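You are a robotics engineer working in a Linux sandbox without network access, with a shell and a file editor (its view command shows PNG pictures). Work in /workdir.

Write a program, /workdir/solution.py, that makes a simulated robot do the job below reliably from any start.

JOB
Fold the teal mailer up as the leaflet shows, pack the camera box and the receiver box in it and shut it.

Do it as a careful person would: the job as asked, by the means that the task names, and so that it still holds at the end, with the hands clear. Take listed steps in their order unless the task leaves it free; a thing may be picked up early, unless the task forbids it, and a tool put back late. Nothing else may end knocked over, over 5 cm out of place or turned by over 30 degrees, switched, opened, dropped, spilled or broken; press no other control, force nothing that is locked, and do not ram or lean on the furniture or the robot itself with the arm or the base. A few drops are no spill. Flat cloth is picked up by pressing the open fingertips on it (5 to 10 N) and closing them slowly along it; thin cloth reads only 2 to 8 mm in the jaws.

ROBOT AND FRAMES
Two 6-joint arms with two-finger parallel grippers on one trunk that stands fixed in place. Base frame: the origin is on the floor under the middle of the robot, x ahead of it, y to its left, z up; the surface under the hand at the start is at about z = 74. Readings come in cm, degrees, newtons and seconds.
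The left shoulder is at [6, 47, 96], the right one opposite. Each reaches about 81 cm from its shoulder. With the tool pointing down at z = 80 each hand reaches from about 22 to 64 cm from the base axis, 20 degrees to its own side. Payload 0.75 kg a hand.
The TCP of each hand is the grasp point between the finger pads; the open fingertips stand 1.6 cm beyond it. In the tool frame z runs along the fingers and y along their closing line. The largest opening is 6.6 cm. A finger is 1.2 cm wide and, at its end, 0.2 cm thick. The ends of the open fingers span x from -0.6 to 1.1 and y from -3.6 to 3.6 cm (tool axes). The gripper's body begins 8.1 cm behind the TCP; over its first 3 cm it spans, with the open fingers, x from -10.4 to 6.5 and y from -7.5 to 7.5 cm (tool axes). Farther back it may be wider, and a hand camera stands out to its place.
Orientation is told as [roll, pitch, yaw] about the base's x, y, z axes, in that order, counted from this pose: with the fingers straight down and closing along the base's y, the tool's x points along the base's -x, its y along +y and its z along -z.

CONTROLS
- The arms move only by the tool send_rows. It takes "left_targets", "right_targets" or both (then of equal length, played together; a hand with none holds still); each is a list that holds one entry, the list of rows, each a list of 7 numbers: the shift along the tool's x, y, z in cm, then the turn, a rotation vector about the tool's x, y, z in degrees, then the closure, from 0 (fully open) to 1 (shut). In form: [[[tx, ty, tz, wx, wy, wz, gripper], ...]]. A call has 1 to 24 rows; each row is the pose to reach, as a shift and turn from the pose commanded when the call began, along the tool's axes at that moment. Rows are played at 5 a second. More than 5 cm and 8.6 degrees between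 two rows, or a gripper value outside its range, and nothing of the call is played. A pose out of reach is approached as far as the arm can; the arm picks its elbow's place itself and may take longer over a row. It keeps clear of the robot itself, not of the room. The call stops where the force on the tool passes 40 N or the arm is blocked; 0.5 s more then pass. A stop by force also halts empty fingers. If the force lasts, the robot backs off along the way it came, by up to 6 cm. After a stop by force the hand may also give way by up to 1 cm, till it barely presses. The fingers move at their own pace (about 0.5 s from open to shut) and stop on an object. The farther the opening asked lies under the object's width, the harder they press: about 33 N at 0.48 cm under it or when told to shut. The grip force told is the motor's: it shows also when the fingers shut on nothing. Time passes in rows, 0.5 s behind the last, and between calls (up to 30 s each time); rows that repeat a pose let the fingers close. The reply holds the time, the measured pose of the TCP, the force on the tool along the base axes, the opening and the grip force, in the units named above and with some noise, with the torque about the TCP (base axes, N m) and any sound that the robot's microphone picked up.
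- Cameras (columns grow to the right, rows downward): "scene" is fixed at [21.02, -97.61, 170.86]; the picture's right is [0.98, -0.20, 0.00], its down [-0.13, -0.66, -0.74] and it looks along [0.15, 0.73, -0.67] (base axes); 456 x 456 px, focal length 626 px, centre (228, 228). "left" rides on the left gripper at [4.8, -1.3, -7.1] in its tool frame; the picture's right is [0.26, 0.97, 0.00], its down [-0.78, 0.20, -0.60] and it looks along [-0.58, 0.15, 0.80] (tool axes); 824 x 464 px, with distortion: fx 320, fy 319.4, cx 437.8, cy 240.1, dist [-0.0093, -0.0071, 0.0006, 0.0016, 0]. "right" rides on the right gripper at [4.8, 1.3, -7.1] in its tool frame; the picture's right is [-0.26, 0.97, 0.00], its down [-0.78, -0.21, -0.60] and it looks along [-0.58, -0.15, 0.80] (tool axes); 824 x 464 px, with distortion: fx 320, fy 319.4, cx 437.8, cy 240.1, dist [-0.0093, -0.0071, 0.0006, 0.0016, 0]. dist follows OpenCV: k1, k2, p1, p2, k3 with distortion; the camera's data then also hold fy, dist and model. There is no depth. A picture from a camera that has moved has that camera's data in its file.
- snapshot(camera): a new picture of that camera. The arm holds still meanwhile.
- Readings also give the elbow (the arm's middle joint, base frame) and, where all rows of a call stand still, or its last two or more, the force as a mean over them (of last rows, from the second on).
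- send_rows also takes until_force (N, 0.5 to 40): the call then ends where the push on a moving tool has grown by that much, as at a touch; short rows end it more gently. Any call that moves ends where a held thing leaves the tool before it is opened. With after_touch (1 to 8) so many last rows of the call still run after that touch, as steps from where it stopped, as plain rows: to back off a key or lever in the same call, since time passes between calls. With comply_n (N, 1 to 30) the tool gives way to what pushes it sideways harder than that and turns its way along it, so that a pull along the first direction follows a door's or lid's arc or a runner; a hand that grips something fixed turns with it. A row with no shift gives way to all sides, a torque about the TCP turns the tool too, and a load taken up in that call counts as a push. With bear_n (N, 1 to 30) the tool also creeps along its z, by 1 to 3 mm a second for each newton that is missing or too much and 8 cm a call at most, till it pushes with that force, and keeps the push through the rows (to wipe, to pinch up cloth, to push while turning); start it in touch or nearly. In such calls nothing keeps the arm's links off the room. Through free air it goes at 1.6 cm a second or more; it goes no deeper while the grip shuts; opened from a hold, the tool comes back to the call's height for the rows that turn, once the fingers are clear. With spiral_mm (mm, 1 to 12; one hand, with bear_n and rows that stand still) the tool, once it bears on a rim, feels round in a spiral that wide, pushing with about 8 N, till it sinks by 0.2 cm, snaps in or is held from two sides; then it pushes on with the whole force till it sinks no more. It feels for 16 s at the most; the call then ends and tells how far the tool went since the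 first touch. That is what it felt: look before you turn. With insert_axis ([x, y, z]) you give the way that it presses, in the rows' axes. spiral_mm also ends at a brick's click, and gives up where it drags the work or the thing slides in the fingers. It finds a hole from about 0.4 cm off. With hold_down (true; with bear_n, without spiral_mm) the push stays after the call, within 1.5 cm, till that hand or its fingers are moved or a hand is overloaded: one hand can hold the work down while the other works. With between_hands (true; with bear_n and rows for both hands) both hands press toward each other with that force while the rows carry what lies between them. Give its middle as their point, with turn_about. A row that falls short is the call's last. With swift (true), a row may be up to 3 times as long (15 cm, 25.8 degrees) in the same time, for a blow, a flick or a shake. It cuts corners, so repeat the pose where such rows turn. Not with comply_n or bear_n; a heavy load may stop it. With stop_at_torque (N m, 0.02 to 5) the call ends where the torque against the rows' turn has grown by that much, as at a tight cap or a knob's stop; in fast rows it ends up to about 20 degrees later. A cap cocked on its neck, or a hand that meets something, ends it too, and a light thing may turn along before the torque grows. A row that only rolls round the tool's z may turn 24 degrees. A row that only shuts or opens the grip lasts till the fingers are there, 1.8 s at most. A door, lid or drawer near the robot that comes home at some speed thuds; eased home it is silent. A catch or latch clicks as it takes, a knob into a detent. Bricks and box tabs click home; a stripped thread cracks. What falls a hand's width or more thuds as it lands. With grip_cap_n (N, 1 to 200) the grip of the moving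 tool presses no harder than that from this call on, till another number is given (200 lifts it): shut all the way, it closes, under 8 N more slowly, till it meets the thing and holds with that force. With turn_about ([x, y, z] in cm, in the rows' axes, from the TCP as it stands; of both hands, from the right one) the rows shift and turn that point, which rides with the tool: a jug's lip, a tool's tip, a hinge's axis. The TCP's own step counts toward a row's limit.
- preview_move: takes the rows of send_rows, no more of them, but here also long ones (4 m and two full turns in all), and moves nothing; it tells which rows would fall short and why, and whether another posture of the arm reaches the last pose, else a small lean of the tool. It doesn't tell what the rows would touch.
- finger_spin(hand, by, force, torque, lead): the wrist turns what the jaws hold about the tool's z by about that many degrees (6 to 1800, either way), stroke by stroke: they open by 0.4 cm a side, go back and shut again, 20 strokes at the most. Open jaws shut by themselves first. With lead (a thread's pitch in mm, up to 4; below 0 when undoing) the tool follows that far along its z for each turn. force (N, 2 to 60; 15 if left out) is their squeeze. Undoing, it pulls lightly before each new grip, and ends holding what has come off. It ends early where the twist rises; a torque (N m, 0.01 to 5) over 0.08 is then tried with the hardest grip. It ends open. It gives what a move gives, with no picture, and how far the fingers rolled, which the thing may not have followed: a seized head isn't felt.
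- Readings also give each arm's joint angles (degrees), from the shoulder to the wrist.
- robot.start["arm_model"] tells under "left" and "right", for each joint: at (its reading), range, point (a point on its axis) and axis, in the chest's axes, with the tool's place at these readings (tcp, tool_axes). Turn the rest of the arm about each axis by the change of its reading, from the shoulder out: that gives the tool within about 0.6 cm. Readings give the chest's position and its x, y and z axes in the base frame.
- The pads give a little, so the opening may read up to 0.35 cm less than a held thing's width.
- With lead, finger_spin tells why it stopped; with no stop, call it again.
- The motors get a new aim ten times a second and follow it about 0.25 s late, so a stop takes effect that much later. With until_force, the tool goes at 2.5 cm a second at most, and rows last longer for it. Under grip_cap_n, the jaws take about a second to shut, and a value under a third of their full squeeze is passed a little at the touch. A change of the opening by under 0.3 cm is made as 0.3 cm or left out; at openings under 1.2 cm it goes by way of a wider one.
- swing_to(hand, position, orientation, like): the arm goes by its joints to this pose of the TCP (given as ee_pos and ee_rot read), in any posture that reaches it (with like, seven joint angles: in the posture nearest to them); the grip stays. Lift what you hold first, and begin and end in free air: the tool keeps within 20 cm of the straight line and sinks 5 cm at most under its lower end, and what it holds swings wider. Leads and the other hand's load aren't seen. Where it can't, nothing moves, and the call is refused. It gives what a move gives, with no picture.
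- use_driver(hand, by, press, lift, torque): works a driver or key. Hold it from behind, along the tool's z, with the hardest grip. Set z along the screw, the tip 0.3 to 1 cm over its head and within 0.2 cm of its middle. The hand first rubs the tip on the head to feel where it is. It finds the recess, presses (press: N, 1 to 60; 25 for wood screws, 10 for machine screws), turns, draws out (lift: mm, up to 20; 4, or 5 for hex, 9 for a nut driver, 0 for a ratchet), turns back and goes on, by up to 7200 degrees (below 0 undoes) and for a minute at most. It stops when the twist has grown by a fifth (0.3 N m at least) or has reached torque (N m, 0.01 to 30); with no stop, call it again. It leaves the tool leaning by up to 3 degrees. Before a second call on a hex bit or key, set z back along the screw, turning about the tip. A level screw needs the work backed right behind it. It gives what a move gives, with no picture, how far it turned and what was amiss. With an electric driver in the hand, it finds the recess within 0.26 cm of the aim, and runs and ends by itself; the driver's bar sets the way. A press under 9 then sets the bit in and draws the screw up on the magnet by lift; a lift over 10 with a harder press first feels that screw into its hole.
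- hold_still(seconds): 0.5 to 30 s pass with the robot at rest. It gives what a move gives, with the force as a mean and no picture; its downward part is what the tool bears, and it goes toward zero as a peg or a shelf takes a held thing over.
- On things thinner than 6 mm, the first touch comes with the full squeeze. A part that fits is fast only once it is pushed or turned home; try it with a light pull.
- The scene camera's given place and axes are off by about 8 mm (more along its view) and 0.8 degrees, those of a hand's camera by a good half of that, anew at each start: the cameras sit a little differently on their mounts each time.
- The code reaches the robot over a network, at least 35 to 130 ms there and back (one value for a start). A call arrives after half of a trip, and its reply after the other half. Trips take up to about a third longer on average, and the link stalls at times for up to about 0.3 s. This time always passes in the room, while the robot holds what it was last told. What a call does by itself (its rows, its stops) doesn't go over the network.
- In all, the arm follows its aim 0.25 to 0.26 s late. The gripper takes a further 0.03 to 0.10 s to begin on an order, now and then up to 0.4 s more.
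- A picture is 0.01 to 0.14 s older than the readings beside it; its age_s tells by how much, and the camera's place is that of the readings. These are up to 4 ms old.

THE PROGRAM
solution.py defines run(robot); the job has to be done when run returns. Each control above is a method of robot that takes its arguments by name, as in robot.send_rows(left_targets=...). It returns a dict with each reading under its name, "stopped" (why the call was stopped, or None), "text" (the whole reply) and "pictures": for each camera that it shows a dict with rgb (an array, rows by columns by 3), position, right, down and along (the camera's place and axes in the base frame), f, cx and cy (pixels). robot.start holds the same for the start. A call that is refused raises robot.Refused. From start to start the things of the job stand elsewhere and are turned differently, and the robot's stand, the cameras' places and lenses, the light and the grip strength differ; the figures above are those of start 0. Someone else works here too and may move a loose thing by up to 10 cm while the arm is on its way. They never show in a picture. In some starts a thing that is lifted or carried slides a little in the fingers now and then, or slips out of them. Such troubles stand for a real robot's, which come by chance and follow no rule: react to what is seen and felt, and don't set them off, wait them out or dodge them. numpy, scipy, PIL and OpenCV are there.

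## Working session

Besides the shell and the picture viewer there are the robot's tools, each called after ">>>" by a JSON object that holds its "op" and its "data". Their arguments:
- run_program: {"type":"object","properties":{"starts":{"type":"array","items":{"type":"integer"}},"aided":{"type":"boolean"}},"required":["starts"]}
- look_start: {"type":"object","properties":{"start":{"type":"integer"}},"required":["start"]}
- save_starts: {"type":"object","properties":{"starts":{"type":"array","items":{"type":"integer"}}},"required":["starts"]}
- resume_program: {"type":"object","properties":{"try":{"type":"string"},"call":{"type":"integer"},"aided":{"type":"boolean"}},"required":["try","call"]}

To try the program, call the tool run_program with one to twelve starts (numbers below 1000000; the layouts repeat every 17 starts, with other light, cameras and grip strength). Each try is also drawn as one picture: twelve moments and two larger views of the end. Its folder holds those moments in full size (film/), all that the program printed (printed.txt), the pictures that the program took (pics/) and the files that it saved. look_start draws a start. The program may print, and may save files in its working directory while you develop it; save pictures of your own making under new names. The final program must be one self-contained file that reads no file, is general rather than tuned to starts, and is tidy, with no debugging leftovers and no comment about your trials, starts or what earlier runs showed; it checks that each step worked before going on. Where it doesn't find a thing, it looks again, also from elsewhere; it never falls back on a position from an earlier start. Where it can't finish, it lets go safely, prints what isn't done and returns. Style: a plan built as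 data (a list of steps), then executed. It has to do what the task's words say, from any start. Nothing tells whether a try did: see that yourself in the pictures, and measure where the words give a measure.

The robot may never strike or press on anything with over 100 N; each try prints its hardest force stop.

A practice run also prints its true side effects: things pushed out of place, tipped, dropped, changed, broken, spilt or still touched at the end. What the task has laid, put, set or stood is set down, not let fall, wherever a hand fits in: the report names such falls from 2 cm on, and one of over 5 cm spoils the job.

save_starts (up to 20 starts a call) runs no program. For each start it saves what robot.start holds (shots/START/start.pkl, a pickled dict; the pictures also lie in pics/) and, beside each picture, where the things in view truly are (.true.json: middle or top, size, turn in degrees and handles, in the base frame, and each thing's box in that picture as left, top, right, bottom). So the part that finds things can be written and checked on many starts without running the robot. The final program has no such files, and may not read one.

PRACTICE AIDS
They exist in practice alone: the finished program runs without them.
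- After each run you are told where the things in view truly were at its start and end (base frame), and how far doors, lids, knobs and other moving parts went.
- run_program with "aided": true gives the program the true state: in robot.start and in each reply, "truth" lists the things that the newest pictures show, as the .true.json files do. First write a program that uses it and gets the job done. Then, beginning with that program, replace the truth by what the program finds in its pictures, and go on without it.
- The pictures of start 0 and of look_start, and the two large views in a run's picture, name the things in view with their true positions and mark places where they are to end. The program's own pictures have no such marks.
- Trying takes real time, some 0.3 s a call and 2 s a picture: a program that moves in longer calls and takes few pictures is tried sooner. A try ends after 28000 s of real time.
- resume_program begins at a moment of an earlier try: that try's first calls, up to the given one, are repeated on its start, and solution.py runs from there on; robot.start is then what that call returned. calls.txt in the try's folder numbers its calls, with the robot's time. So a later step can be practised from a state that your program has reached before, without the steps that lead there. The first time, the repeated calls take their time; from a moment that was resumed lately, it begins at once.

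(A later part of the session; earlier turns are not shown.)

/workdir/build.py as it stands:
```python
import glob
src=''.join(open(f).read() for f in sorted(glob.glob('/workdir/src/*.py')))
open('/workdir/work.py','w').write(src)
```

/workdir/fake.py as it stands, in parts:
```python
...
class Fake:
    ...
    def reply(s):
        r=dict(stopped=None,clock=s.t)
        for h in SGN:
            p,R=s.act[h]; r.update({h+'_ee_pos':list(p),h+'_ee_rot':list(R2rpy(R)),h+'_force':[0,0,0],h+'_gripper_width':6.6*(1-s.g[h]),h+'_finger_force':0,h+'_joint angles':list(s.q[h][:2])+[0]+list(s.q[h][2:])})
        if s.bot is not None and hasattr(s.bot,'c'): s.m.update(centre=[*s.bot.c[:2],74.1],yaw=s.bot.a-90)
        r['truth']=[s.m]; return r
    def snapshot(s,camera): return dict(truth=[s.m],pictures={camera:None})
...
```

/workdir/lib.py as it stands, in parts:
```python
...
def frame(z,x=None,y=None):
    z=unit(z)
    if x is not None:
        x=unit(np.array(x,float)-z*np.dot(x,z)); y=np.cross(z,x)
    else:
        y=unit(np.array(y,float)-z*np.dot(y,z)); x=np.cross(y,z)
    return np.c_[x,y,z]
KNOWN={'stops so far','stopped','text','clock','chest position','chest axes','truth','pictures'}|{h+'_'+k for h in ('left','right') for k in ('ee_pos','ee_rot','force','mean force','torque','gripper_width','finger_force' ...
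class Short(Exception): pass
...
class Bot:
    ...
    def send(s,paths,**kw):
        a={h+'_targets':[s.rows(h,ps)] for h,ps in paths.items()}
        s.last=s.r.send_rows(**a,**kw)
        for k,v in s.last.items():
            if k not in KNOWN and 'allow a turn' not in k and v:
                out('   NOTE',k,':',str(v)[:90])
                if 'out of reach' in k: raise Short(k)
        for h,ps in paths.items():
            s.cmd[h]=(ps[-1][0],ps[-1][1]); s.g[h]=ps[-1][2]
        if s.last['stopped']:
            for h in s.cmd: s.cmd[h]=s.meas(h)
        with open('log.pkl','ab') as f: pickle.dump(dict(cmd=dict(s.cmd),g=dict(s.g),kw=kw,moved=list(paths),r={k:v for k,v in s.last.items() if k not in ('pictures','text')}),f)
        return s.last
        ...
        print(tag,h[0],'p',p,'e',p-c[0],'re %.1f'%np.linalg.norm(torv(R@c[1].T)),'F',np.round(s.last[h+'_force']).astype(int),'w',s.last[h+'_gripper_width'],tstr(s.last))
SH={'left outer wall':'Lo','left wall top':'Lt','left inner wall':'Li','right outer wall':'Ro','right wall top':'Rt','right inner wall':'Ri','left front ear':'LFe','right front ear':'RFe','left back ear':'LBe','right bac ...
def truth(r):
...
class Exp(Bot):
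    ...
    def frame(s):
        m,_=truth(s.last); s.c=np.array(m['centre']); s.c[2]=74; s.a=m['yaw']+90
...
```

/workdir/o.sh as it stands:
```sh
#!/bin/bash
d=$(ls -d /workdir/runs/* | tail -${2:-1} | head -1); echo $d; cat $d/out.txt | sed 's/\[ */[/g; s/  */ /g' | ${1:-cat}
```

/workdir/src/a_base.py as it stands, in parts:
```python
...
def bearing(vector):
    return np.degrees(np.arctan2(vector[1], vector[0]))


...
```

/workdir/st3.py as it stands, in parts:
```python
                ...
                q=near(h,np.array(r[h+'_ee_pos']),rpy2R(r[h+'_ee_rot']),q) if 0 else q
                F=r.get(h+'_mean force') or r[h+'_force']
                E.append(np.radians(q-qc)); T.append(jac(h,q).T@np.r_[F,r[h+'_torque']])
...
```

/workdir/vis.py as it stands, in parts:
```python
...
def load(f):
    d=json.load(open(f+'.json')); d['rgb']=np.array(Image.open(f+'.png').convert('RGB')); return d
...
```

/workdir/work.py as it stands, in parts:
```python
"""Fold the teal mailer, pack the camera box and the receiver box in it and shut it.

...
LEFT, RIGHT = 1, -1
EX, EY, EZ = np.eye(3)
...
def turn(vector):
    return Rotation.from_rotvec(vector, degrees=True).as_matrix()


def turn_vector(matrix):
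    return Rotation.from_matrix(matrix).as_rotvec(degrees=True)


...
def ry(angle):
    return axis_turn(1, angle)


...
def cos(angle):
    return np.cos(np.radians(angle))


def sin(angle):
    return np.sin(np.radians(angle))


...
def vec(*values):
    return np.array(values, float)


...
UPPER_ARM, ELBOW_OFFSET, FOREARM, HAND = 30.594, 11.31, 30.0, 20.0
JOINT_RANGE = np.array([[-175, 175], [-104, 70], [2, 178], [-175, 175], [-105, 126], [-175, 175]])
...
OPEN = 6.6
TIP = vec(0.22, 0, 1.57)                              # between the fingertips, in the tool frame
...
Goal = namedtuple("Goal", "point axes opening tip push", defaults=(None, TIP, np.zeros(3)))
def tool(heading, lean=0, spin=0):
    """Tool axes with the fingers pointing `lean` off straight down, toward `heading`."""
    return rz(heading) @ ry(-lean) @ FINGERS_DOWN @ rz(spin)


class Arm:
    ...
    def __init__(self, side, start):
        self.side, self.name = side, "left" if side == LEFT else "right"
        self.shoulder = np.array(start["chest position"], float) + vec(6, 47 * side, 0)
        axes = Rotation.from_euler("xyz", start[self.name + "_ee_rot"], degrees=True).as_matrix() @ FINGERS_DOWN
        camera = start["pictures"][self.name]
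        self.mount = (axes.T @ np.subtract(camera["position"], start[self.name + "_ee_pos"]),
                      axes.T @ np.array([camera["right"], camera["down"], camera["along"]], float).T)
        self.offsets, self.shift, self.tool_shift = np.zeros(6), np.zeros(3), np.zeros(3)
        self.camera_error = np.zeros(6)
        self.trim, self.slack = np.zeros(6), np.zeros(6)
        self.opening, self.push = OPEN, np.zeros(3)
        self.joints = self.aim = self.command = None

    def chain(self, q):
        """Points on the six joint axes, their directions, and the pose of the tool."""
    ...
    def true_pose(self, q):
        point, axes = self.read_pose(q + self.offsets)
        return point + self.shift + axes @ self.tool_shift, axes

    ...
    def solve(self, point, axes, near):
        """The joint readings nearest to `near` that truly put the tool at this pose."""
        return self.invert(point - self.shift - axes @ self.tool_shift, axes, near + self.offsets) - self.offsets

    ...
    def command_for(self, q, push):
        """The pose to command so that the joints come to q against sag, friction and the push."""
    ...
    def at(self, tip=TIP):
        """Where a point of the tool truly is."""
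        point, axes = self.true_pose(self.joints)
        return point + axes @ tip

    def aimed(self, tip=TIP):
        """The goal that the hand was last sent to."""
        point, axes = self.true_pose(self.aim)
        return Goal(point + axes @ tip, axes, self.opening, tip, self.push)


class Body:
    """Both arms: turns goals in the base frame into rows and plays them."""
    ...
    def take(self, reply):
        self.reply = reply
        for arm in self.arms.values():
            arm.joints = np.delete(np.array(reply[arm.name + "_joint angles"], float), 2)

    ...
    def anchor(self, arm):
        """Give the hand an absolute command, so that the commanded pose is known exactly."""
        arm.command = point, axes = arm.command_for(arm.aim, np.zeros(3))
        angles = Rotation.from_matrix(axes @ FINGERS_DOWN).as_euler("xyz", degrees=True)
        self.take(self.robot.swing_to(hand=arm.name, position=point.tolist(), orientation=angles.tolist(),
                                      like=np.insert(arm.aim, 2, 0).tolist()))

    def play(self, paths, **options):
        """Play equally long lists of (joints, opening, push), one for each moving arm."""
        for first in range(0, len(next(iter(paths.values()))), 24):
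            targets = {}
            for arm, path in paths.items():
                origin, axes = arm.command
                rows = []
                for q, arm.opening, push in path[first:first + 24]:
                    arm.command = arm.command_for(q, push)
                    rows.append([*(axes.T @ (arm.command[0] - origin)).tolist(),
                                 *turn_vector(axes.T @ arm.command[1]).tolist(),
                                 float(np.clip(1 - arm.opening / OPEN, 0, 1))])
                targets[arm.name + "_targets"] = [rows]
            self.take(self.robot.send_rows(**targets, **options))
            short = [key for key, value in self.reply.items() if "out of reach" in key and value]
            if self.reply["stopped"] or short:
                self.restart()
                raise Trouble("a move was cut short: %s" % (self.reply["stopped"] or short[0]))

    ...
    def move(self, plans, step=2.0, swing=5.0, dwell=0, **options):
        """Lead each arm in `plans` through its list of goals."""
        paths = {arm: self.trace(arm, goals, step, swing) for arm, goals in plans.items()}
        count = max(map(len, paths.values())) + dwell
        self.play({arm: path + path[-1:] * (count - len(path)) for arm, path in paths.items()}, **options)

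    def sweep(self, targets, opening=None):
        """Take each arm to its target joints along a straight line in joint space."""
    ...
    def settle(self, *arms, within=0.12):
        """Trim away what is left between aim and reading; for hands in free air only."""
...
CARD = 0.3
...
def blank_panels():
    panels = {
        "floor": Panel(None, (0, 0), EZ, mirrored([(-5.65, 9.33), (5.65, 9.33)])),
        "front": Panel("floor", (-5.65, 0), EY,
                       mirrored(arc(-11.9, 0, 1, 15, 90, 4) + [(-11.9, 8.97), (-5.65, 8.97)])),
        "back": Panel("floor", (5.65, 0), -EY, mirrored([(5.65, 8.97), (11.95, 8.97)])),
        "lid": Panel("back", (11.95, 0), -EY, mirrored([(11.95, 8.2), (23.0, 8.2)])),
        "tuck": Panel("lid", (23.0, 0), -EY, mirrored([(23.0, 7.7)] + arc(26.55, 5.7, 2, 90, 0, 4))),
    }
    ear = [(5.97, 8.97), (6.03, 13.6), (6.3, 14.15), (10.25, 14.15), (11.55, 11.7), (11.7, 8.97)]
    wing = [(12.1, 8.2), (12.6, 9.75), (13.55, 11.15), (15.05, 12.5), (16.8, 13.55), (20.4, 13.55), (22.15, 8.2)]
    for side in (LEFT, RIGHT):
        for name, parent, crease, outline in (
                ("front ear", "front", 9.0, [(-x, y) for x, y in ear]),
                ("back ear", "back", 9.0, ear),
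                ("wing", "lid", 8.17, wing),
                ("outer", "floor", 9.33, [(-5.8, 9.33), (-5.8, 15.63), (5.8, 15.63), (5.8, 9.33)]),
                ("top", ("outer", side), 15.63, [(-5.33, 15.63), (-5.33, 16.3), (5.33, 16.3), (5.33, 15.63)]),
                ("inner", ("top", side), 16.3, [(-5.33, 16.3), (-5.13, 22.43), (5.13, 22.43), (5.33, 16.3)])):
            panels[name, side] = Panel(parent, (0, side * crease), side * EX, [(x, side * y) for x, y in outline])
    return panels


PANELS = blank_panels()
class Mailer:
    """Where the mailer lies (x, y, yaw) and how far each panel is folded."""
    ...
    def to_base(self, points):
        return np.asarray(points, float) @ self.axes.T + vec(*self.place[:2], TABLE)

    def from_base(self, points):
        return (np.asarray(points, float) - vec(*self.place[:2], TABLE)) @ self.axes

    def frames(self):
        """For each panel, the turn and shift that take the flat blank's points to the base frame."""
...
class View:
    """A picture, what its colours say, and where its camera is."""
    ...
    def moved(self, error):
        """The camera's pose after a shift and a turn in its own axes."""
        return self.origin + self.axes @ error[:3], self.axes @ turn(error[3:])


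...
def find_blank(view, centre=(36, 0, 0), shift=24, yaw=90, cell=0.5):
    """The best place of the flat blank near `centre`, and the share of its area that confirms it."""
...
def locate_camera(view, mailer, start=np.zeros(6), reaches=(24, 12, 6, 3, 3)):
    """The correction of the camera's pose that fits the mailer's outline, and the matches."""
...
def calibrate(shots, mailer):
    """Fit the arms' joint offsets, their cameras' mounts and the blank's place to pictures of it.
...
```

```bash
cd /workdir
cat > src/d_job.py <<'E'


# ------------------------------------------------------------------------- moving and looking

REST = vec(25, -30, 122, 0, 88, 0)
SURVEY = [vec(21, 26, 95, 21, 61, -116), vec(17, 16, 130, 80, 63, -43), vec(57, -10, 135, -50, 40, -12),
          vec(62, 44, 57, -11, 84, 33), vec(69, 27, 81, -15, 57, 113), vec(46, 5, 113, 2, 66, -29)]


def goal(point, axes, opening=None, tip=TIP, push=(0, 0, 0)):
    return Goal(np.array(point, float), axes, opening, np.array(tip, float), np.array(push, float))


def lowest_tip(axes, y=0.0):
    """The end of the fingertip at `y` on the closing line that touches the table first."""
    return TIP + vec(-0.5 * np.clip(axes[2, 0] / 0.05, -1, 1), y, 0)


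class Worker:
    """Moves and looks.  Goals are written for the left hand in the mailer frame, and are
    mirrored for the right hand."""

    def __init__(self, robot):
        self.robot, self.body = robot, Body(robot)
        self.arms = self.body.arms
        self.mailer = self.scene_error = None

    def placed(self, side, local):
        mirror, axes = np.diag([1.0, side, 1.0]), self.mailer.axes
        return Goal(self.mailer.to_base(mirror @ local.point), axes @ mirror @ local.axes @ mirror,
                    local.opening, mirror @ local.tip, axes @ mirror @ local.push)

    def go(self, side, *goals, **options):
        self.body.move({self.arms[side]: [self.placed(side, g) for g in goals]}, **options)

    def tip_at(self, side, tip=TIP):
        mirror = vec(1, side, 1)
        return mirror * self.mailer.from_base(self.arms[side].at(mirror * tip))

    def approach(self, goals, above=6.0):
        """Bring each hand in `goals` through free air over its goal, and down to it exactly."""
        targets = {self.arms[side]: self.placed(side, local) for side, local in goals.items()}
        opening = next(iter(goals.values())).opening
        self.body.sweep({arm: arm.solve(g.point + above * EZ - g.axes @ g.tip, g.axes, REST)
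                         for arm, g in targets.items()}, opening)
        self.body.move({arm: [g] for arm, g in targets.items()}, dwell=1)
        self.body.settle(*targets)

    def rise(self, *sides, by=(0, 0, 7), opening=None):
        """Ease off any push, then move the hands by a step in the mailer frame."""
        eased = {self.arms[side]: self.arms[side].aimed()._replace(push=np.zeros(3)) for side in sides}
        self.body.move({arm: [g, g._replace(point=g.point + self.mailer.axes @ (vec(1, arm.side, 1) * by),
                                            opening=opening)] for arm, g in eased.items()})

    def rest(self, *sides):
        self.body.sweep({self.arms[side]: REST for side in sides or self.arms})

    def hand_view(self, side):
        arm = self.arms[side]
        return View(self.robot.snapshot(camera=arm.name)["pictures"][arm.name], arm)

    def scene_view(self):
        view = View(self.robot.snapshot(camera="scene")["pictures"]["scene"])
        if self.scene_error is not None:
            view.origin, view.axes = view.moved(self.scene_error)
        return view

    def survey(self):
        """Find the flat blank, and use it as the target to calibrate arms and cameras."""
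        for arm in self.arms.values():
            self.body.anchor(arm)
        self.rest()
        self.mailer = Mailer(find_blank(self.scene_view())[0])
        shots = {}
        for side, arm in self.arms.items():
            shots[arm] = []
            for joints in SURVEY:
                self.body.sweep({arm: joints}, OPEN)
                self.robot.hold_still(seconds=0.5)
                view = self.hand_view(side)
                rough = Mailer(find_blank(view, self.mailer.place, 6, 10)[0])
                shots[arm].append((view, locate_camera(view, rough)[1]))
            self.rest(side)
        error = calibrate(shots, self.mailer)
        self.scene_error = locate_camera(self.scene_view(), self.mailer)[0]
        return error
E
cat > src/e_fold.py <<'E'


# ------------------------------------------------------------------------------------ folding

class Folder(Worker):

    def press(self, goals, force=14):
        """Pin the card to the table with the shut fingertips, at (x, y, axes) for each side."""
        down = {side: goal((x, y, CARD), axes, 0, lowest_tip(axes)) for side, (x, y, axes) in goals.items()}
        self.approach({side: g._replace(point=g.point + 1.2 * EZ) for side, g in down.items()})
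        self.body.move({self.arms[side]: [self.placed(side, g), self.placed(side, g._replace(push=-force * EZ))]
                        for side, g in down.items()}, step=0.5)
        return down

    def peel(self, side, edge, outward, axes, depth, angle):
        """Start a flap that lies flat: plant one finger on its crease, squeeze its edge with the
        other finger and roll the hand over the planted one."""
        edge, outward = vec(*edge, CARD), vec(*outward, 0)
        inner, crease = -np.sign(axes[:, 1] @ outward), np.cross(outward, EZ)
        wide = min(OPEN, depth + 0.5)
        heel = edge - (wide - 0.4) * outward

        def rolled(roll, width, opening, force, height=0.0):
            return goal(heel + height * EZ, turn(roll * crease) @ axes, opening,
                        lowest_tip(axes, inner * (width / 2 + 0.08)), -force * EZ)

        self.approach({side: rolled(-2.3, wide, wide, 0, 1.2)})
        self.go(side, rolled(-2.3, wide, wide, 0), rolled(-2.3, wide, wide, 15), step=0.5, dwell=1)
        self.note("planted", side)
        self.go(side, rolled(-2.3, wide - 0.4, wide - 1.1, 15), dwell=3, grip_cap_n=8)
        self.note("squeezed", side)
        for a in (angle / 4, angle / 2, angle):
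            self.go(side, rolled(a, wide - 0.4, wide - 1.1, 15), swing=3, dwell=1)
            self.note("rolled %d" % a, side)
        self.go(side, rolled(angle, wide - 0.4, OPEN, 0), dwell=1, grip_cap_n=200)
        self.rise(side)
        self.note("peeled", side)

    def note(self, *a):
        pass
E
python3 build.py
cat > harness.py <<'E'
import pickle,sys,os,time,warnings,traceback
warnings.simplefilter('ignore')
import work
from work import *
np.set_printoptions(precision=2,suppress=True,linewidth=200)
Top=[c for c in vars(work).values() if isinstance(c,type) and issubclass(c,Worker)][-1]
def out(*a):
    with open('out.txt','a') as f: print(*a,file=f)
SH={'left outer wall':'Lo','left wall top':'Lt','left inner wall':'Li','right outer wall':'Ro','right wall top':'Rt','right inner wall':'Ri','left front ear':'LFe','right front ear':'RFe','left back ear':'LBe','right back ear':'RBe','front wall':'F','back wall':'B','lid':'Lid','tuck flap':'T','left lid wing':'Lw','right lid wing':'Rw'}
KEY={'F':'front','B':'back','Lid':'lid','T':'tuck'}
for p,s in (('L',1),('R',-1)): KEY.update({p+k:(n,s) for k,n in dict(o='outer',t='top',i='inner',Fe='front ear',Be='back ear',w='wing').items()})
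SHORT={v:k for k,v in KEY.items()}
KNOWN={'stops so far','stopped','text','clock','chest position','chest axes','truth','pictures'}|{h+'_'+k for h in ('left','right') for k in ('ee_pos','ee_rot','force','mean force','torque','gripper_width','finger_force','joint angles','elbow')}
class Proxy:
    def __init__(s,r): s.r=r; s.start=r.start; s.Refused=r.Refused; s.n=0; s.A={}; s.m=None; s.things={}; s.fresh=set(); s.see(r.start); s.job=None
    def see(s,r):
        s.clock=r.get('clock',0); s.fresh=set()
        for t in r.get('truth',[]):
            if t['name']=='teal mailer': s.m=t
            elif 'now' in t: s.A[SH[t['name'][12:]]]=t['now']; s.fresh.add(SH[t['name'][12:]])
            else: s.things[t['name']]=t
    def __getattr__(s,k):
        def f(**kw):
            r=getattr(s.r,k)(**kw); s.n+=1; s.see(r)
            if k!='preview_move':
              for kk,v in r.items():
                if kk not in KNOWN and 'allow a turn' not in kk and v: out('   NOTE',s.n,kk,':',str(v)[:100])
            if r.get('stopped'): out('   STOP',s.n,r['stopped'])
            if k=='send_rows' and s.job:
                with open('log.pkl','ab') as f: pickle.dump(dict(n=s.n,clock=s.clock,A=dict(s.A),m=s.m,arms={a.name:(a.aim,a.slack,a.trim,a.push,np.delete(r[a.name+'_joint angles'],2),r[a.name+'_force'],a.name+'_targets' in kw) for a in s.job.arms.values()}),f)
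            return r
        return f
class Dev(Top):
    last={}
    def note(s,tag,side=None,tip=None):
        p=s.robot; t=''
        if side:
            a=s.arms[side]; r=s.body.reply; M=vec(1,side,1); tip=TIP if tip is None else tip
            t='%s tip%s e%s F%s w%.2f/%.0f'%(a.name[0],np.round(s.tip_at(side,tip),1),np.round(M*(s.mailer.axes.T@(a.at()-a.aimed().point)),1),np.round(M*(s.mailer.axes.T@r[a.name+'_force'])).astype(int),r[a.name+'_gripper_width'],r[a.name+'_finger_force'])
        now={k:round(v) for k,v in p.A.items()}
        if p.m: now['M']=(*p.m['centre'],p.m['yaw']+90,p.m['tilt'])
        out(p.n,tag,t,' '.join('%s=%s'%(k,str(v).replace(' ','')) for k,v in now.items() if v!=s.last.get(k,0))); s.last=now
    def truth(s):
        """aided: take the mailer's state from the truth"""
        p=s.robot
        if p.m is None: return
        new=vec(*p.m['centre'][:2],p.m['yaw']+90)
        if not hasattr(s,'dtruth'): s.dtruth=s.mailer.place-new
        if np.abs((new+s.dtruth-s.mailer.place)/[1,1,5]).max()>.12: s.mailer.place=new+s.dtruth
        for k,v in p.A.items(): s.mailer.folds[KEY[k]]=v
    def mark(s,name):
        p=s.robot; s.robot=s.body.robot=None
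        pickle.dump((s.__dict__,p.n,p.A,p.m,p.things),open('mark_%s.pkl'%name,'wb')); s.robot=s.body.robot=p
        out('MARK',name,'call',p.n,'t=%.0f'%p.clock,' '.join('%s=%.0f'%(k,p.A[k]) for k in SH.values() if abs(p.A.get(k,0))>=1.5))
def begin(robot,mark=None):
    p=Proxy(robot)
    if mark and (robot.start.get('clock',0)>1 or getattr(robot,'fake',0)):
        run,name=mark.split(':'); j=Dev.__new__(Dev)
        j.__dict__,p.n,p.A,p.m,p.things=pickle.load(open('/workdir/runs/%s/mark_%s.pkl'%(run,name),'rb'))
        j.robot=j.body.robot=p; j.resumed=True
    else: j=Dev(p); j.resumed=False
    p.job=j
    if getattr(robot,'fake',0): robot.attach(j)
    return j
def guarded(f):
    def run(robot):
        try: f(robot)
        except Exception as e:
            if getattr(robot,'fake',0): raise
            out('EXC',repr(e)[:300],[(x.name,x.lineno) for x in traceback.extract_tb(e.__traceback__)][1:])
    return run
def readlog(f):
    L=[]
    with open(f,'rb') as h:
        while True:
            try: L.append(pickle.load(h))
            except EOFError: return L
E
cat > sim.py <<'E'
"""offline check: python3 sim.py [x y a]  (runs solution.py with ideal arms; prints tight spots)"""
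import sys,os,inspect
from harness import *
def seg(a,b): a,b=vec(*a),vec(*b); return list(np.linspace(a,b,2+int(np.linalg.norm(b-a)/.8)))
def handpts(w):
    P=[];N=[]
    def add(n,p): P.extend(p); N.extend([n]*len(p))
    for sy in (-1,1):
        for x0,x1 in ((-.28,-2.2),(.72,2.6)):
            for y0,y1 in ((w/2,w/2),(w/2+.2,w/2+3)):
                l=seg((x0,sy*y0,1.57),(x1,sy*y1,-6)); add('tip',l[:5]); add('finger',l[5:])
    for x in (-2,2):
        for z in (-6.7,-8.5): add('rail',seg((x,-7.5,z),(x,7.5,z)))
    for y in (-2.3,2.3):
        for z in (-9.5,-14): add('mount',seg((-3,y,z),(-10.4,y,z)))
        add('cam',seg((6.5,y,-7.2),(6.5,y,-10.5))+seg((3,y,-7.2),(6.5,y,-7.2)))
    for a in range(0,360,45): add('wrist',seg((4*cos(a),4*sin(a),-9),(4*cos(a),4*sin(a),-23)))
    return np.array(P),np.array(N)
def paneldist(m,P):
    F=m.frames(); o={}
    for n,pa in PANELS.items():
        L=(P-F[n][1])@F[n][0]; V=np.array(pa.outline); E=np.roll(V,-1,0)-V; D=L[:,None,:2]-V
        t=np.clip((D*E).sum(2)/(E*E).sum(1),0,1); d=np.linalg.norm(D-t[...,None]*E,axis=2).min(1)
        c=((V[:,1]>L[:,1:2])!=((V+E)[:,1]>L[:,1:2]))&(D[...,0]<E[:,0]*D[...,1]/np.where(E[:,1]==0,1e-9,E[:,1]))
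        o[n]=np.hypot(np.where(c.sum(1)%2,0,d),L[:,2]-.15)-.15
    return o
class Fake:
    fake=1
    class Refused(Exception): pass
    def __init__(s,place): s.start=pickle.load(open('/workdir/shots/6/start.pkl','rb')); s.place=place; s.calls=s.rows=0
    def hold_still(s,**k): return {}
    def attach(s,j):
        s.j=j; b=j.body; s.start.pop('truth',0); j.robot.m=None
        if j.mailer is None or len(sys.argv)>3: j.mailer=Mailer(s.place)
        def survey():
            j.rest()
            for side,a in j.arms.items():
                for q in SURVEY: b.sweep({a:q},OPEN)
                j.rest(side)
        j.survey=survey; b.anchor=lambda a:None; b.settle=lambda *a,**k:None; b.play=s.play
        j.truth=j.note=j.mark=j.look=j.photo=lambda *a,**k:None; j.fake=True
    def play(s,paths,**kw):
        j=s.j; W={}; s.calls+=1
        def warn(k,v,sg=1):
            if k not in W or sg*v<sg*W[k]: W[k]=v
        for i in range(len(next(iter(paths.values())))):
            s.rows+=1
            for a,path in paths.items():
                q,a.opening,push=path[i]; h=a.name[0]; old=a.command
                if np.abs(q-a.aim).max()>20: warn(h+' jump',np.abs(q-a.aim).max(),-1)
                a.command=a.command_for(q,push); a.joints=q
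                if np.linalg.norm(a.command[0]-old[0])>4.9 or np.linalg.norm(turn_vector(old[1].T@a.command[1]))>8.5: warn(h+' ROW',0)
                if abs(q[4])<13: warn(h+' q4',abs(q[4]))
                m=np.minimum(q-JOINT_RANGE[:,0],JOINT_RANGE[:,1]-q)
                if m.min()<6: warn(h+' lim%d'%m.argmin(),m.min())
                p,R=a.true_pose(q); d=np.linalg.norm(p-20*R[:,2]-a.shoulder)
                if d>57.8: warn(h+' far',d,-1)
                P,N=handpts(a.opening); P=P@R.T+p; body=(N!='tip')&(N!='finger')
                if P[body,2].min()<76.2: warn(h+' table',P[body,2].min()-74)
                dp=np.maximum(P[:,0]-17.5,P[:,2]-83.3).min()
                if dp<1.5: warn(h+' plate',dp)
                if P[:,0].max()>57: warn(h+' leaflet',P[:,0].max(),-1)
                pts=a.chain(q)[0]; P=np.r_[P,[x+4*o for x in seg(pts[2],pts[3])[::3] for o in (EX,-EX,EY,-EY,-EZ)]]; N=np.r_[N,['forearm']*(len(P)-len(N))]
                for n,dd in paneldist(j.mailer,P).items():
                    dd=np.where(N=='tip',9,dd); k=dd.argmin()
                    if dd[k]<(.5 if N[k]=='finger' else 1.2): warn('%s %s-%s'%(h,N[k],SHORT.get(n,n)),dd[k])
            C=[]
            for a in j.arms.values():
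                p,R=a.true_pose(a.aim); C.append(handpts(a.opening)[0][::2]@R.T+p)
            d=np.linalg.norm(C[0][:,None]-C[1],axis=2).min()
            if d<4: warn('hands',d)
        if W: print([f'{f.function}:{f.lineno}' for f in inspect.stack()[2:7] if 'work.py' in f.filename or 'solution' in f.filename][-3:],{k:round(float(v),1) for k,v in W.items()},*[np.round(a.aim).astype(int) for a in paths])
if __name__=='__main__':
    os.makedirs('/tmp/fk',exist_ok=True); os.chdir('/tmp/fk')
    for f in os.listdir('.'): os.remove(f)
    import solution
    F=Fake([float(x) for x in sys.argv[1:4]] or [33.6,1.6,-14]); solution.run(F); print('calls',F.calls,'rows',F.rows)
E
cat > solution.py <<'E'
import sys; sys.path.insert(0,'/workdir')
from harness import *
@guarded
def run(robot):
    j=begin(robot)
    e=j.survey(); j.truth(); out('cal',e,j.mailer.place,j.scene_error)
    for a in j.arms.values(): out(a.offsets,a.shift,a.tool_shift,a.camera_error)
    j.mark('cal')
    j.peel(RIGHT,(18,13.55),(0,1),tool(0,22),5.38,28); j.truth(); j.rest(RIGHT)
    j.peel(LEFT,(-11.9,4.5),(-1,0),tool(-90),6.25,50); j.truth()
    j.peel(LEFT,(0,22.43),(0,1),tool(0),6.13,50); j.truth(); j.rest(LEFT)
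    j.peel(RIGHT,(0,22.43),(0,1),tool(0),6.13,50); j.truth(); j.rest(RIGHT)
E
python3 sim.py
```

```text
['go:587', 'peel:672', 'run:9'] {'r far': 58.7, 'r lim1': 3.0} [ 50  67  40 -32  89  64]
['go:587', 'peel:674', 'run:9'] {'r lim1': 3.0, 'r far': 58.7} [ 50  67  40 -32  89  64]
['rise:605', 'peel:675', 'run:9'] {'r lim1': 3.0, 'r far': 58.8} [ 50  61  39 -32  95  60]
['rest:609', 'run:9'] {'r far': 58.1} [ 25 -30 122   0  88   0]
['approach:599', 'peel:666', 'run:10'] {'l plate': 0.3} [ 64  34 100  -3  45 -38]
['go:587', 'peel:667', 'run:10'] {'l plate': 0.3} [ 64  35 100  -3  43 -38]
['go:587', 'peel:669', 'run:10'] {'l plate': 0.4} [ 64  35 100  -3  43 -38]
['go:587', 'peel:672', 'run:10'] {'l plate': 0.9} [ 59  40  89  10  60 -51]
['go:587', 'peel:672', 'run:10'] {'l lim1': 4.5} [ 49  66  49  28 108 -56]
['go:587', 'peel:674', 'run:10'] {'l lim1': 4.5} [ 49  66  49  28 108 -56]
['rise:605', 'peel:675', 'run:10'] {'l lim1': 4.5} [ 49  58  50  29 113 -53]
calls 54 rows 524
```

```bash
cd /workdir && sed -i 's/tool(0,22)/tool(0,30)/; s/tool(-90),6.25/tool(-90,18),6.25/' solution.py && python3 sim.py
```

```text
['approach:599', 'peel:666', 'run:10'] {'l plate': 0.8} [ 58  29 112  25  27 -68]
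['go:587', 'peel:667', 'run:10'] {'l plate': 0.8} [ 58  31 112  27  26 -70]
['go:587', 'peel:669', 'run:10'] {'l plate': 1.0} [ 58  31 111  27  26 -70]
['go:587', 'peel:672', 'run:10'] {'l plate': 1.4} [ 53  35 101  31  46 -72]
['go:587', 'peel:672', 'run:10'] {'l table': 1.8} [ 44  57  67  39  92 -63]
['go:587', 'peel:674', 'run:10'] {'l table': 1.8} [ 44  57  67  39  92 -63]
['rise:605', 'peel:675', 'run:10'] {'l table': 1.8} [ 44  49  68  40  98 -59]
calls 54 rows 523
```

>>> {"op": "run_program", "data": {"starts": [6], "aided": true}}

```text
start 6: the program crashed; ended at 0 s after 0 calls; force stops 0; side effects: none; picture: runs/026_start6/film.png
truly, at the start (base frame, cm): teal mailer middle [33.6, 1.6, 74.1], turned -104.0 degrees; camera box middle [30.4, 32.8, 75.0], turned 107.0 degrees; teal mailer inside top [34.0, 1.5, 74.3], turned -104.0 degrees; receiver box middle [32.2, -37.0, 74.9], turned 0.0 degrees; teal mailer right wall top middle [29.7, -13.9, 74.1], turned to 0.0 degrees (shut 90.0, open 0.0); teal mailer right outer wall middle [30.5, -10.5, 74.1], turned to -0.0 degrees (shut 90.0, open 0.0); teal mailer right inner wall middle [28.8, -17.2, 74.1], turned to 0.0 degrees (shut 90.0, open 0.0); teal mailer right back ear middle [39.2, -11.7, 74.1], turned to 0.0 degrees (shut 90.0, open 0.0); teal mailer right front ear middle [22.4, -7.4, 74.1], turned to -0.0 degrees (shut 90.0, open 0.0); teal mailer left outer wall middle [36.7, 13.7, 74.1], turned to -0.0 degrees (shut 90.0, open 0.0); teal mailer left front ear middle [28.0, 14.9, 74.1], turned to -0.0 degrees (shut 90.0, open 0.0); teal mailer left wall top middle [37.5, 17.1, 74.1], turned to 0.0 degrees (shut 90.0, open 0.0); teal mailer right lid wing middle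 [48.0, -12.9, 74.1], turned to 0.0 degrees (shut 90.0, open 0.0); teal mailer back wall middle [42.1, -0.6, 74.1], turned to -0.0 degrees (shut 90.0, open 0.0); teal mailer left inner wall middle [38.4, 20.4, 74.1], turned to 0.0 degrees (shut 90.0, open 0.0); teal mailer front wall middle [25.1, 3.8, 74.1], turned to 0.0 degrees (shut 90.0, open 0.0)
truly, at the end (base frame, cm): teal mailer middle [33.6, 1.6, 74.1], turned -104.0 degrees; camera box middle [30.4, 32.8, 75.0], turned 107.0 degrees; teal mailer inside top [34.0, 1.5, 74.3], turned -104.0 degrees; receiver box middle [32.2, -37.0, 74.9], turned 0.0 degrees; teal mailer right wall top middle [29.7, -13.9, 74.1], turned to 0.0 degrees (shut 90.0, open 0.0); teal mailer right outer wall middle [30.5, -10.5, 74.1], turned to -0.0 degrees (shut 90.0, open 0.0); teal mailer right inner wall middle [28.8, -17.2, 74.1], turned to 0.0 degrees (shut 90.0, open 0.0); teal mailer right back ear middle [39.2, -11.7, 74.1], turned to 0.0 degrees (shut 90.0, open 0.0); teal mailer right front ear middle [22.4, -7.4, 74.1], turned to -0.0 degrees (shut 90.0, open 0.0); teal mailer left outer wall middle [36.7, 13.7, 74.1], turned to -0.0 degrees (shut 90.0, open 0.0); teal mailer left front ear middle [28.0, 14.9, 74.1], turned to -0.0 degrees (shut 90.0, open 0.0); teal mailer left wall top middle [37.5, 17.1, 74.1], turned to 0.0 degrees (shut 90.0, open 0.0); teal mailer right lid wing middle [48.0, -12.9, 74.1], turned to 0.0 degrees (shut 90.0, open 0.0); teal mailer back wall middle [42.1, -0.6, 74.1], turned to -0.0 degrees (shut 90.0, open 0.0); teal mailer left inner wall middle [38.4, 20.4, 74.1], turned to 0.0 degrees (shut 90.0, open 0.0); teal mailer front wall middle [25.1, 3.8, 74.1], turned to 0.0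 degrees (shut 90.0, open 0.0)
truly, parts that move: teal mailer right wall top turns from 90 (shut) to 0 (open) degrees: 0 at the start, 0 to 0 on the way, 0 at the end; teal mailer right outer wall turns from 90 (shut) to 0 (open) degrees: -0 at the start, -0 to -0 on the way, -0 at the end; teal mailer right inner wall turns from 90 (shut) to 0 (open) degrees: 0 at the start, 0 to 0 on the way, 0 at the end; teal mailer right back ear turns from 90 (shut) to 0 (open) degrees: 0 at the start, 0 to 0 on the way, 0 at the end; teal mailer right front ear turns from 90 (shut) to 0 (open) degrees: -0 at the start, -0 to -0 on the way, -0 at the end; teal mailer left outer wall turns from 90 (shut) to 0 (open) degrees: -0 at the start, -0 to -0 on the way, -0 at the end; teal mailer left front ear turns from 90 (shut) to 0 (open) degrees: -0 at the start, -0 to -0 on the way, -0 at the end; teal mailer left wall top turns from 90 (shut) to 0 (open) degrees: 0 at the start, 0 to 0 on the way, 0 at the end
Traceback (most recent call last):
  File "/workdir/harness.py", line 67, in run
    try: f(robot)
         ~^^^^^^^
  File "solution.py", line 5, in run
    j=begin(robot)
  File "/workdir/harness.py", line 63, in begin
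    if getattr(robot,'fake',0): robot.attach(j)
                                ~~~~~~~~~~~~^^^
TypeError: Robot.__getattr__.<locals>.call() takes 0 positional arguments but 1 was given
```

```bash
cd /workdir && ./o.sh
```

```text
/workdir/runs/026_start6cat: /workdir/runs/026_start6/out.txt: No such file or directory
```

```bash
cd /workdir && sed -i "s/getattr(robot,'fake',0)/type(robot).__name__=='Fake'/g" harness.py && sed -i 's/tool(-90,18),6.25/tool(-90,10),6.25/' solution.py && python3 sim.py | tail -1
```

```text
calls 54 rows 522
```

>>> {"op": "run_program", "data": {"starts": [6], "aided": true}}

```text
start 6: the program ran to its end; ended at 105 s after 62 calls; force stops 0; side effects: parcel is still touched; parcel front is still touched; picture: runs/027_start6/film.png
truly, at the start (base frame, cm): teal mailer middle [33.6, 1.6, 74.1], turned -104.0 degrees; camera box middle [30.4, 32.8, 75.0], turned 107.0 degrees; teal mailer inside top [34.0, 1.5, 74.3], turned -104.0 degrees; receiver box middle [32.2, -37.0, 74.9], turned 0.0 degrees; teal mailer right wall top middle [29.7, -13.9, 74.1], turned to 0.0 degrees (shut 90.0, open 0.0); teal mailer right outer wall middle [30.5, -10.5, 74.1], turned to -0.0 degrees (shut 90.0, open 0.0); teal mailer right inner wall middle [28.8, -17.2, 74.1], turned to 0.0 degrees (shut 90.0, open 0.0); teal mailer right back ear middle [39.2, -11.7, 74.1], turned to 0.0 degrees (shut 90.0, open 0.0); teal mailer right front ear middle [22.4, -7.4, 74.1], turned to -0.0 degrees (shut 90.0, open 0.0); teal mailer left outer wall middle [36.7, 13.7, 74.1], turned to -0.0 degrees (shut 90.0, open 0.0); teal mailer left front ear middle [28.0, 14.9, 74.1], turned to -0.0 degrees (shut 90.0, open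 0.0); teal mailer left wall top middle [37.5, 17.1, 74.1], turned to 0.0 degrees (shut 90.0, open 0.0); teal mailer right lid wing middle [48.0, -12.9, 74.1], turned to 0.0 degrees (shut 90.0, open 0.0); teal mailer back wall middle [42.1, -0.6, 74.1], turned to -0.0 degrees (shut 90.0, open 0.0); teal mailer left inner wall middle [38.4, 20.4, 74.1], turned to 0.0 degrees (shut 90.0, open 0.0); teal mailer front wall middle [25.1, 3.8, 74.1], turned to 0.0 degrees (shut 90.0, open 0.0)
truly, at the end (base frame, cm): teal mailer middle [33.8, 1.7, 74.2], turned -104.0 degrees; camera box middle [30.4, 32.8, 75.0], turned 107.0 degrees; teal mailer inside top [34.2, 1.7, 74.3], turned -104.0 degrees; receiver box middle [32.2, -37.0, 74.9], turned 0.0 degrees; teal mailer front wall middle [25.3, 3.8, 74.1], turned to 0.0 degrees (shut 90.0, open 0.0); teal mailer left front ear middle [28.2, 15.0, 74.2], turned to 0.0 degrees (shut 90.0, open 0.0); teal mailer left outer wall middle [36.8, 13.9, 74.2], turned to -0.0 degrees (shut 90.0, open 0.0); teal mailer left wall top middle [37.6, 17.3, 74.2], turned to 0.0 degrees (shut 90.0, open 0.0); teal mailer right front ear middle [22.7, -7.4, 74.2], turned to 0.0 degrees (shut 90.0, open 0.0); teal mailer left inner wall middle [38.4, 20.6, 74.2], turned to 0.0 degrees (shut 90.0, open 0.0); teal mailer back wall middle [42.4, -0.3, 74.2], turned to -0.0 degrees (shut 90.0, open 0.0); teal mailer right outer wall middle [30.9, -10.4, 74.2], turned to 0.0 degrees (shut 90.0, open 0.0); teal mailer left back ear middle [45.0, 10.9, 74.2], turned to -0.0 degrees (shut 90.0, open 0.0); teal mailer right wall top middle [30.1, -13.8, 74.2], turned to -0.0 degrees (shut 90.0, open 0.0); teal mailer right back ear middle [39.5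, -11.5, 74.2], turned to 0.2 degrees (shut 90.0, open 0.0); teal mailer right inner wall middle [29.2, -17.1, 74.2], turned to -0.0 degrees (shut 90.0, open 0.0)
truly, parts that move: teal mailer right wall top turns from 90 (shut) to 0 (open) degrees: 0 at the start, 0 to 0 on the way, -0 at the end; teal mailer right outer wall turns from 90 (shut) to 0 (open) degrees: -0 at the start, -0 to -0 on the way, 0 at the end; teal mailer right inner wall turns from 90 (shut) to 0 (open) degrees: 0 at the start, 0 to 0 on the way, -0 at the end; teal mailer right back ear turns from 90 (shut) to 0 (open) degrees: 0 at the start, 0 to 0.2 on the way, 0.2 at the end; teal mailer right front ear turns from 90 (shut) to 0 (open) degrees: -0 at the start, -0 to -0 on the way, 0 at the end; teal mailer left outer wall turns from 90 (shut) to 0 (open) degrees: -0 at the start, -0 to -0 on the way, -0 at the end; teal mailer left front ear turns from 90 (shut) to 0 (open) degrees: -0 at the start, -0 to -0 on the way, 0 at the end; teal mailer left wall top turns from 90 (shut) to 0 (open) degrees: 0 at the start, 0 to 0 on the way, 0 at the end
```

```bash
cd /workdir && ./o.sh
```

```text
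/workdir/runs/027_start6
cal 0.26971784677942123 [33.01 1.47 -14.4 ] [-0.01 -0.21 -1.45 0.26 0.28 -0.25]
[-0.82 -0.12 0.61 2.45 0.68 -0.31] [0.05 -0.06 0.33] [0.17 -0.01 0.11] [0.65 -0.7 -0.92 0.45 0.09 -0.1 ]
[0.29 -0.16 0.47 -1.48 1.65 -1.17] [-0.07 0.06 0.07] [-0.01 0.05 0.06] [-0.44 -0.1 1.08 0.27 0.04 -0.41]
MARK cal call 43 t=0 
49 planted r tip[18.4 11. 0.4] e[-0. -0.1 -0. ] F[-1 1 21] w5.88/0 M=(33.6,1.6,74.2,-14.0,0)
50 squeezed r tip[18.5 11.1 0.4] e[0. 0.2 -0.1] F[-4 7 19] w5.49/8 M=(33.6,1.5,74.2,-15.0,0)
51 rolled 7 r tip[18.4 10.9 0.8] e[-0.1 0.1 -0.1] F[-1 6 18] w5.42/7 Rw=9
52 rolled 14 r tip[18.4 10.8 1.1] e[-0. 0.1 -0.1] F[-2 5 19] w5.42/6 Rw=16
53 rolled 28 r tip[18.4 10.7 1.7] e[-0. 0.2 -0.1] F[-2 5 19] w5.18/7 Rw=30
55 peeled r tip[18.3 10.6 9.2] e[-0.2 0.1 0.3] F[3 -5 -4] w6.54/0 Rw=10 M=(33.8,1.7,74.2,-14.0,0)
 NOTE 62 left hand out of reach, approached as far as the arm can : row 6 (row 6: the arm would meet the robot's body; short by 0.7 cm and 1.0 degrees)
EXC Trouble('a move was cut short: left hand out of reach, approached as far as the arm can') [('run', 10), ('peel', 667), ('go', 587), ('move', 260), ('play', 236)]
```

```bash
cd /workdir
python3 - <<'E'
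s=open('/workdir/src/e_fold.py').read()
s=s[:s.index("    def note(")]
s=s.replace('''        self.note("planted", side)
''','').replace('''        self.note("squeezed", side)
''','').replace('''        for a in (angle / 4, angle / 2, angle):
            self.go(side, rolled(a, wide - 0.4, wide - 1.1, 15), swing=3, dwell=1)
            self.note("rolled %d" % a, side)
''','''        self.go(side, rolled(angle, wide - 0.4, wide - 1.1, 15), swing=3, dwell=1)
        self.note("rolled", side)
''')
s+='''    def slide(self, place, spot=(-2.5, 13.5), force=8):
        """Pin both outer walls and slide the blank to a new place."""
        def upright(side):
            reach = self.mailer.to_base((spot[0], side * spot[1], 0)) - self.arms[side].shoulder
            lean = np.degrees(np.arcsin(np.clip((np.hypot(*reach[:2]) - 53) / 20, 0, 0.7)))
            return tool(side * (bearing(reach) - self.mailer.place[2]), lean, side * bearing(reach) + 10)

        self.press({side: (*spot, upright(side)) for side in self.arms}, force)
        start, paths = self.mailer.place.copy(), {side: [] for side in self.arms}
        way = np.array(place) - start
        for share in np.linspace(0, 1, 3 + int(max(np.hypot(*way[:2]) / 0.7, abs(way[2]) / 2.5))):
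            self.mailer.place = start + share * way
            for side, path in paths.items():
                axes = upright(side)
                path.append(self.placed(side, goal((*spot, CARD), axes, 0, lowest_tip(axes), -force * EZ)))
        for path in paths.values():
            for k in range(1, len(path)):
                heading = path[k].point - path[k - 1].point
                path[k] = path[k]._replace(push=path[k].push + 0.6 * force * heading / (np.linalg.norm(heading) + 0.01))
        self.body.move({self.arms[side]: path for side, path in paths.items()}, dwell=1)
        self.note("slid", LEFT), self.note("slid", RIGHT)
        self.rise(LEFT, RIGHT)

    def hold(self, side, x, y, axes):
        self.press({side: (x, y, axes)})

    def start_back(self, side):
        """Hook the peeled wing and bring the back wall, with the lid, upright for a first time."""
        pad, pivot = TIP + vec(0, -OPEN / 2, 0), vec(5.65, 0, CARD / 2)
        axes = tool(-90, 48, 90)
        pad = TIP + vec(0, np.sign(axes[1, 1]) * OPEN / 2, 0)

        def under(y, height, angle, roll=None):
            return goal(pivot + ry(-angle) @ (vec(18.3, y, height) - pivot), ry(-(angle if roll is None else roll)) @ axes, OPEN, pad)

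        self.approach({side: under(14.8, 0.9, 0)})
        self.hold(-side, -1.5, 6, tool(-90, 25))
        self.go(side, under(14.4, 0.15, 0), under(13.0, 0.15, 0), step=0.5, dwell=1)
        self.note("in", side, pad)
        self.go(side, under(11.2, 0.3, 0), step=0.5, dwell=1)
        self.note("in", side, pad)
        for angles in (range(0, 31, 5), range(35, 61, 5), range(65, 91, 5)):
            self.go(side, *[under(11.0, 0.3, a, 0.8 * a) for a in angles], dwell=1)
            self.note("up", side, pad)
        self.go(side, *[under(11.0, 0.3, a, 0.8 * a) for a in range(85, 39, -5)], under(17, 0.3, 40, 32))
        self.note("out", side, pad)
        self.rise(-side)

    def note(self, *a):
        pass
'''
open('/workdir/src/e_fold.py','w').write(s)
E
python3 build.py; cat > solution.py <<'E'
import sys; sys.path.insert(0,'/workdir')
from harness import *
@guarded
def run(robot):
    j=begin(robot,'027_start6:cal')
    j.slide((30,0,0)); j.truth(); j.note('slid'); j.rest()
    j.peel(LEFT,(18,13.55),(0,1),tool(0,25),5.38,28); j.truth(); j.mailer.folds['wing',1]=10; j.mark('wing')
    j.start_back(LEFT); j.mailer.folds['back']=45; j.truth(); j.rest()
    j.slide((36.5,0,0)); j.truth(); j.rest(); j.mark('B45')
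    j.peel(LEFT,(-11.9,4.5),(-1,0),tool(-90,10),6.25,48); j.truth()
    j.peel(LEFT,(0,22.43),(0,1),tool(0),6.13,48); j.truth(); j.rest(LEFT)
    j.peel(RIGHT,(0,22.43),(0,1),tool(0),6.13,48); j.truth(); j.rest(RIGHT); j.mark('peeled')
E
python3 sim.py
```

```text
['go:587', 'start_back:717', 'run:8'] {'l lim3': -4.3, 'l jump': 355.5, 'l plate': 0.9} [  60   26  140 -172   64   11]
['go:587', 'start_back:719', 'run:8'] {'l lim3': -4.3, 'l jump': 355.5} [ 29  23 123 114  32  87]
calls 55 rows 517
```

```bash
cd /workdir && python3 - <<'E'
s=open('/workdir/src/e_fold.py').read()
s=s.replace('''        pad, pivot = TIP + vec(0, -OPEN / 2, 0), vec(5.65, 0, CARD / 2)
        axes = tool(-90, 48, 90)
        pad = TIP + vec(0, np.sign(axes[1, 1]) * OPEN / 2, 0)

        def under(y, height, angle, roll=None):
            return goal(pivot + ry(-angle) @ (vec(18.3, y, height) - pivot), ry(-(angle if roll is None else roll)) @ axes, OPEN, pad)
''','''        pad, pivot = TIP + vec(0, OPEN / 2, 0), vec(5.65, 0, CARD / 2)

        def under(y, height, angle):
            return goal(pivot + ry(-angle) @ (vec(18.3, y, height) - pivot), tool(-90, 48, angle - 90), OPEN, pad)
''').replace(", a, 0.8 * a)",", a)").replace("40, 32)","40)")
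s=s.replace('''            self.note("up", side, pad)
''','''            self.note("up", side, pad)
            self.mailer.folds["back"] = angles[-1]
''')
open('/workdir/src/e_fold.py','w').write(s)
E
python3 build.py; python3 sim.py
```

```text
['approach:597', 'start_back:708', 'run:8'] {'l leaflet': 58.9} [ 24  37  91  61  49 -19]
['approach:599', 'start_back:708', 'run:8'] {'l leaflet': 58.9} [ 24  45  90  67  46 -28]
['go:587', 'start_back:710', 'run:8'] {'l leaflet': 58.9} [ 26  47  88  67  45 -27]
['go:587', 'start_back:712', 'run:8'] {'l leaflet': 58.9} [ 28  48  85  67  44 -24]
['go:587', 'start_back:715', 'run:8'] {'l leaflet': 58.9} [ 30  36  95  66  44 -50]
['go:587', 'start_back:718', 'run:8'] {'l finger-Lw': 0.1} [ 24  28 107  66  47 -67]
['rise:605', 'start_back:720', 'run:8'] {'r rail-Lid': 0.2, 'r rail-RBe': 1.0, 'r rail-Rw': 0.2, 'r rail-T': 0.2} [ 55  23 109  30  28 -57]
calls 55 rows 481
```

```bash
cd /workdir && sed -i 's/self.hold(-side, -1.5, 6, tool(-90, 25))/self.hold(-side, -2.5, 6, tool(-78, 25))/' src/e_fold.py && python3 build.py && python3 sim.py | grep -v leaflet
```

```text
['hold:699', 'start_back:709', 'run:8'] {'r q4': 12.6} [ 58  31 113  36  13 -50]
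['go:587', 'start_back:718', 'run:8'] {'l finger-Lw': 0.1} [ 24  28 107  66  47 -67]
['rise:605', 'start_back:720', 'run:8'] {'r q4': 12.6, 'r rail-Lid': 0.9, 'r rail-Rw': 0.9} [ 58  21 112  22  22 -35]
calls 55 rows 480
```

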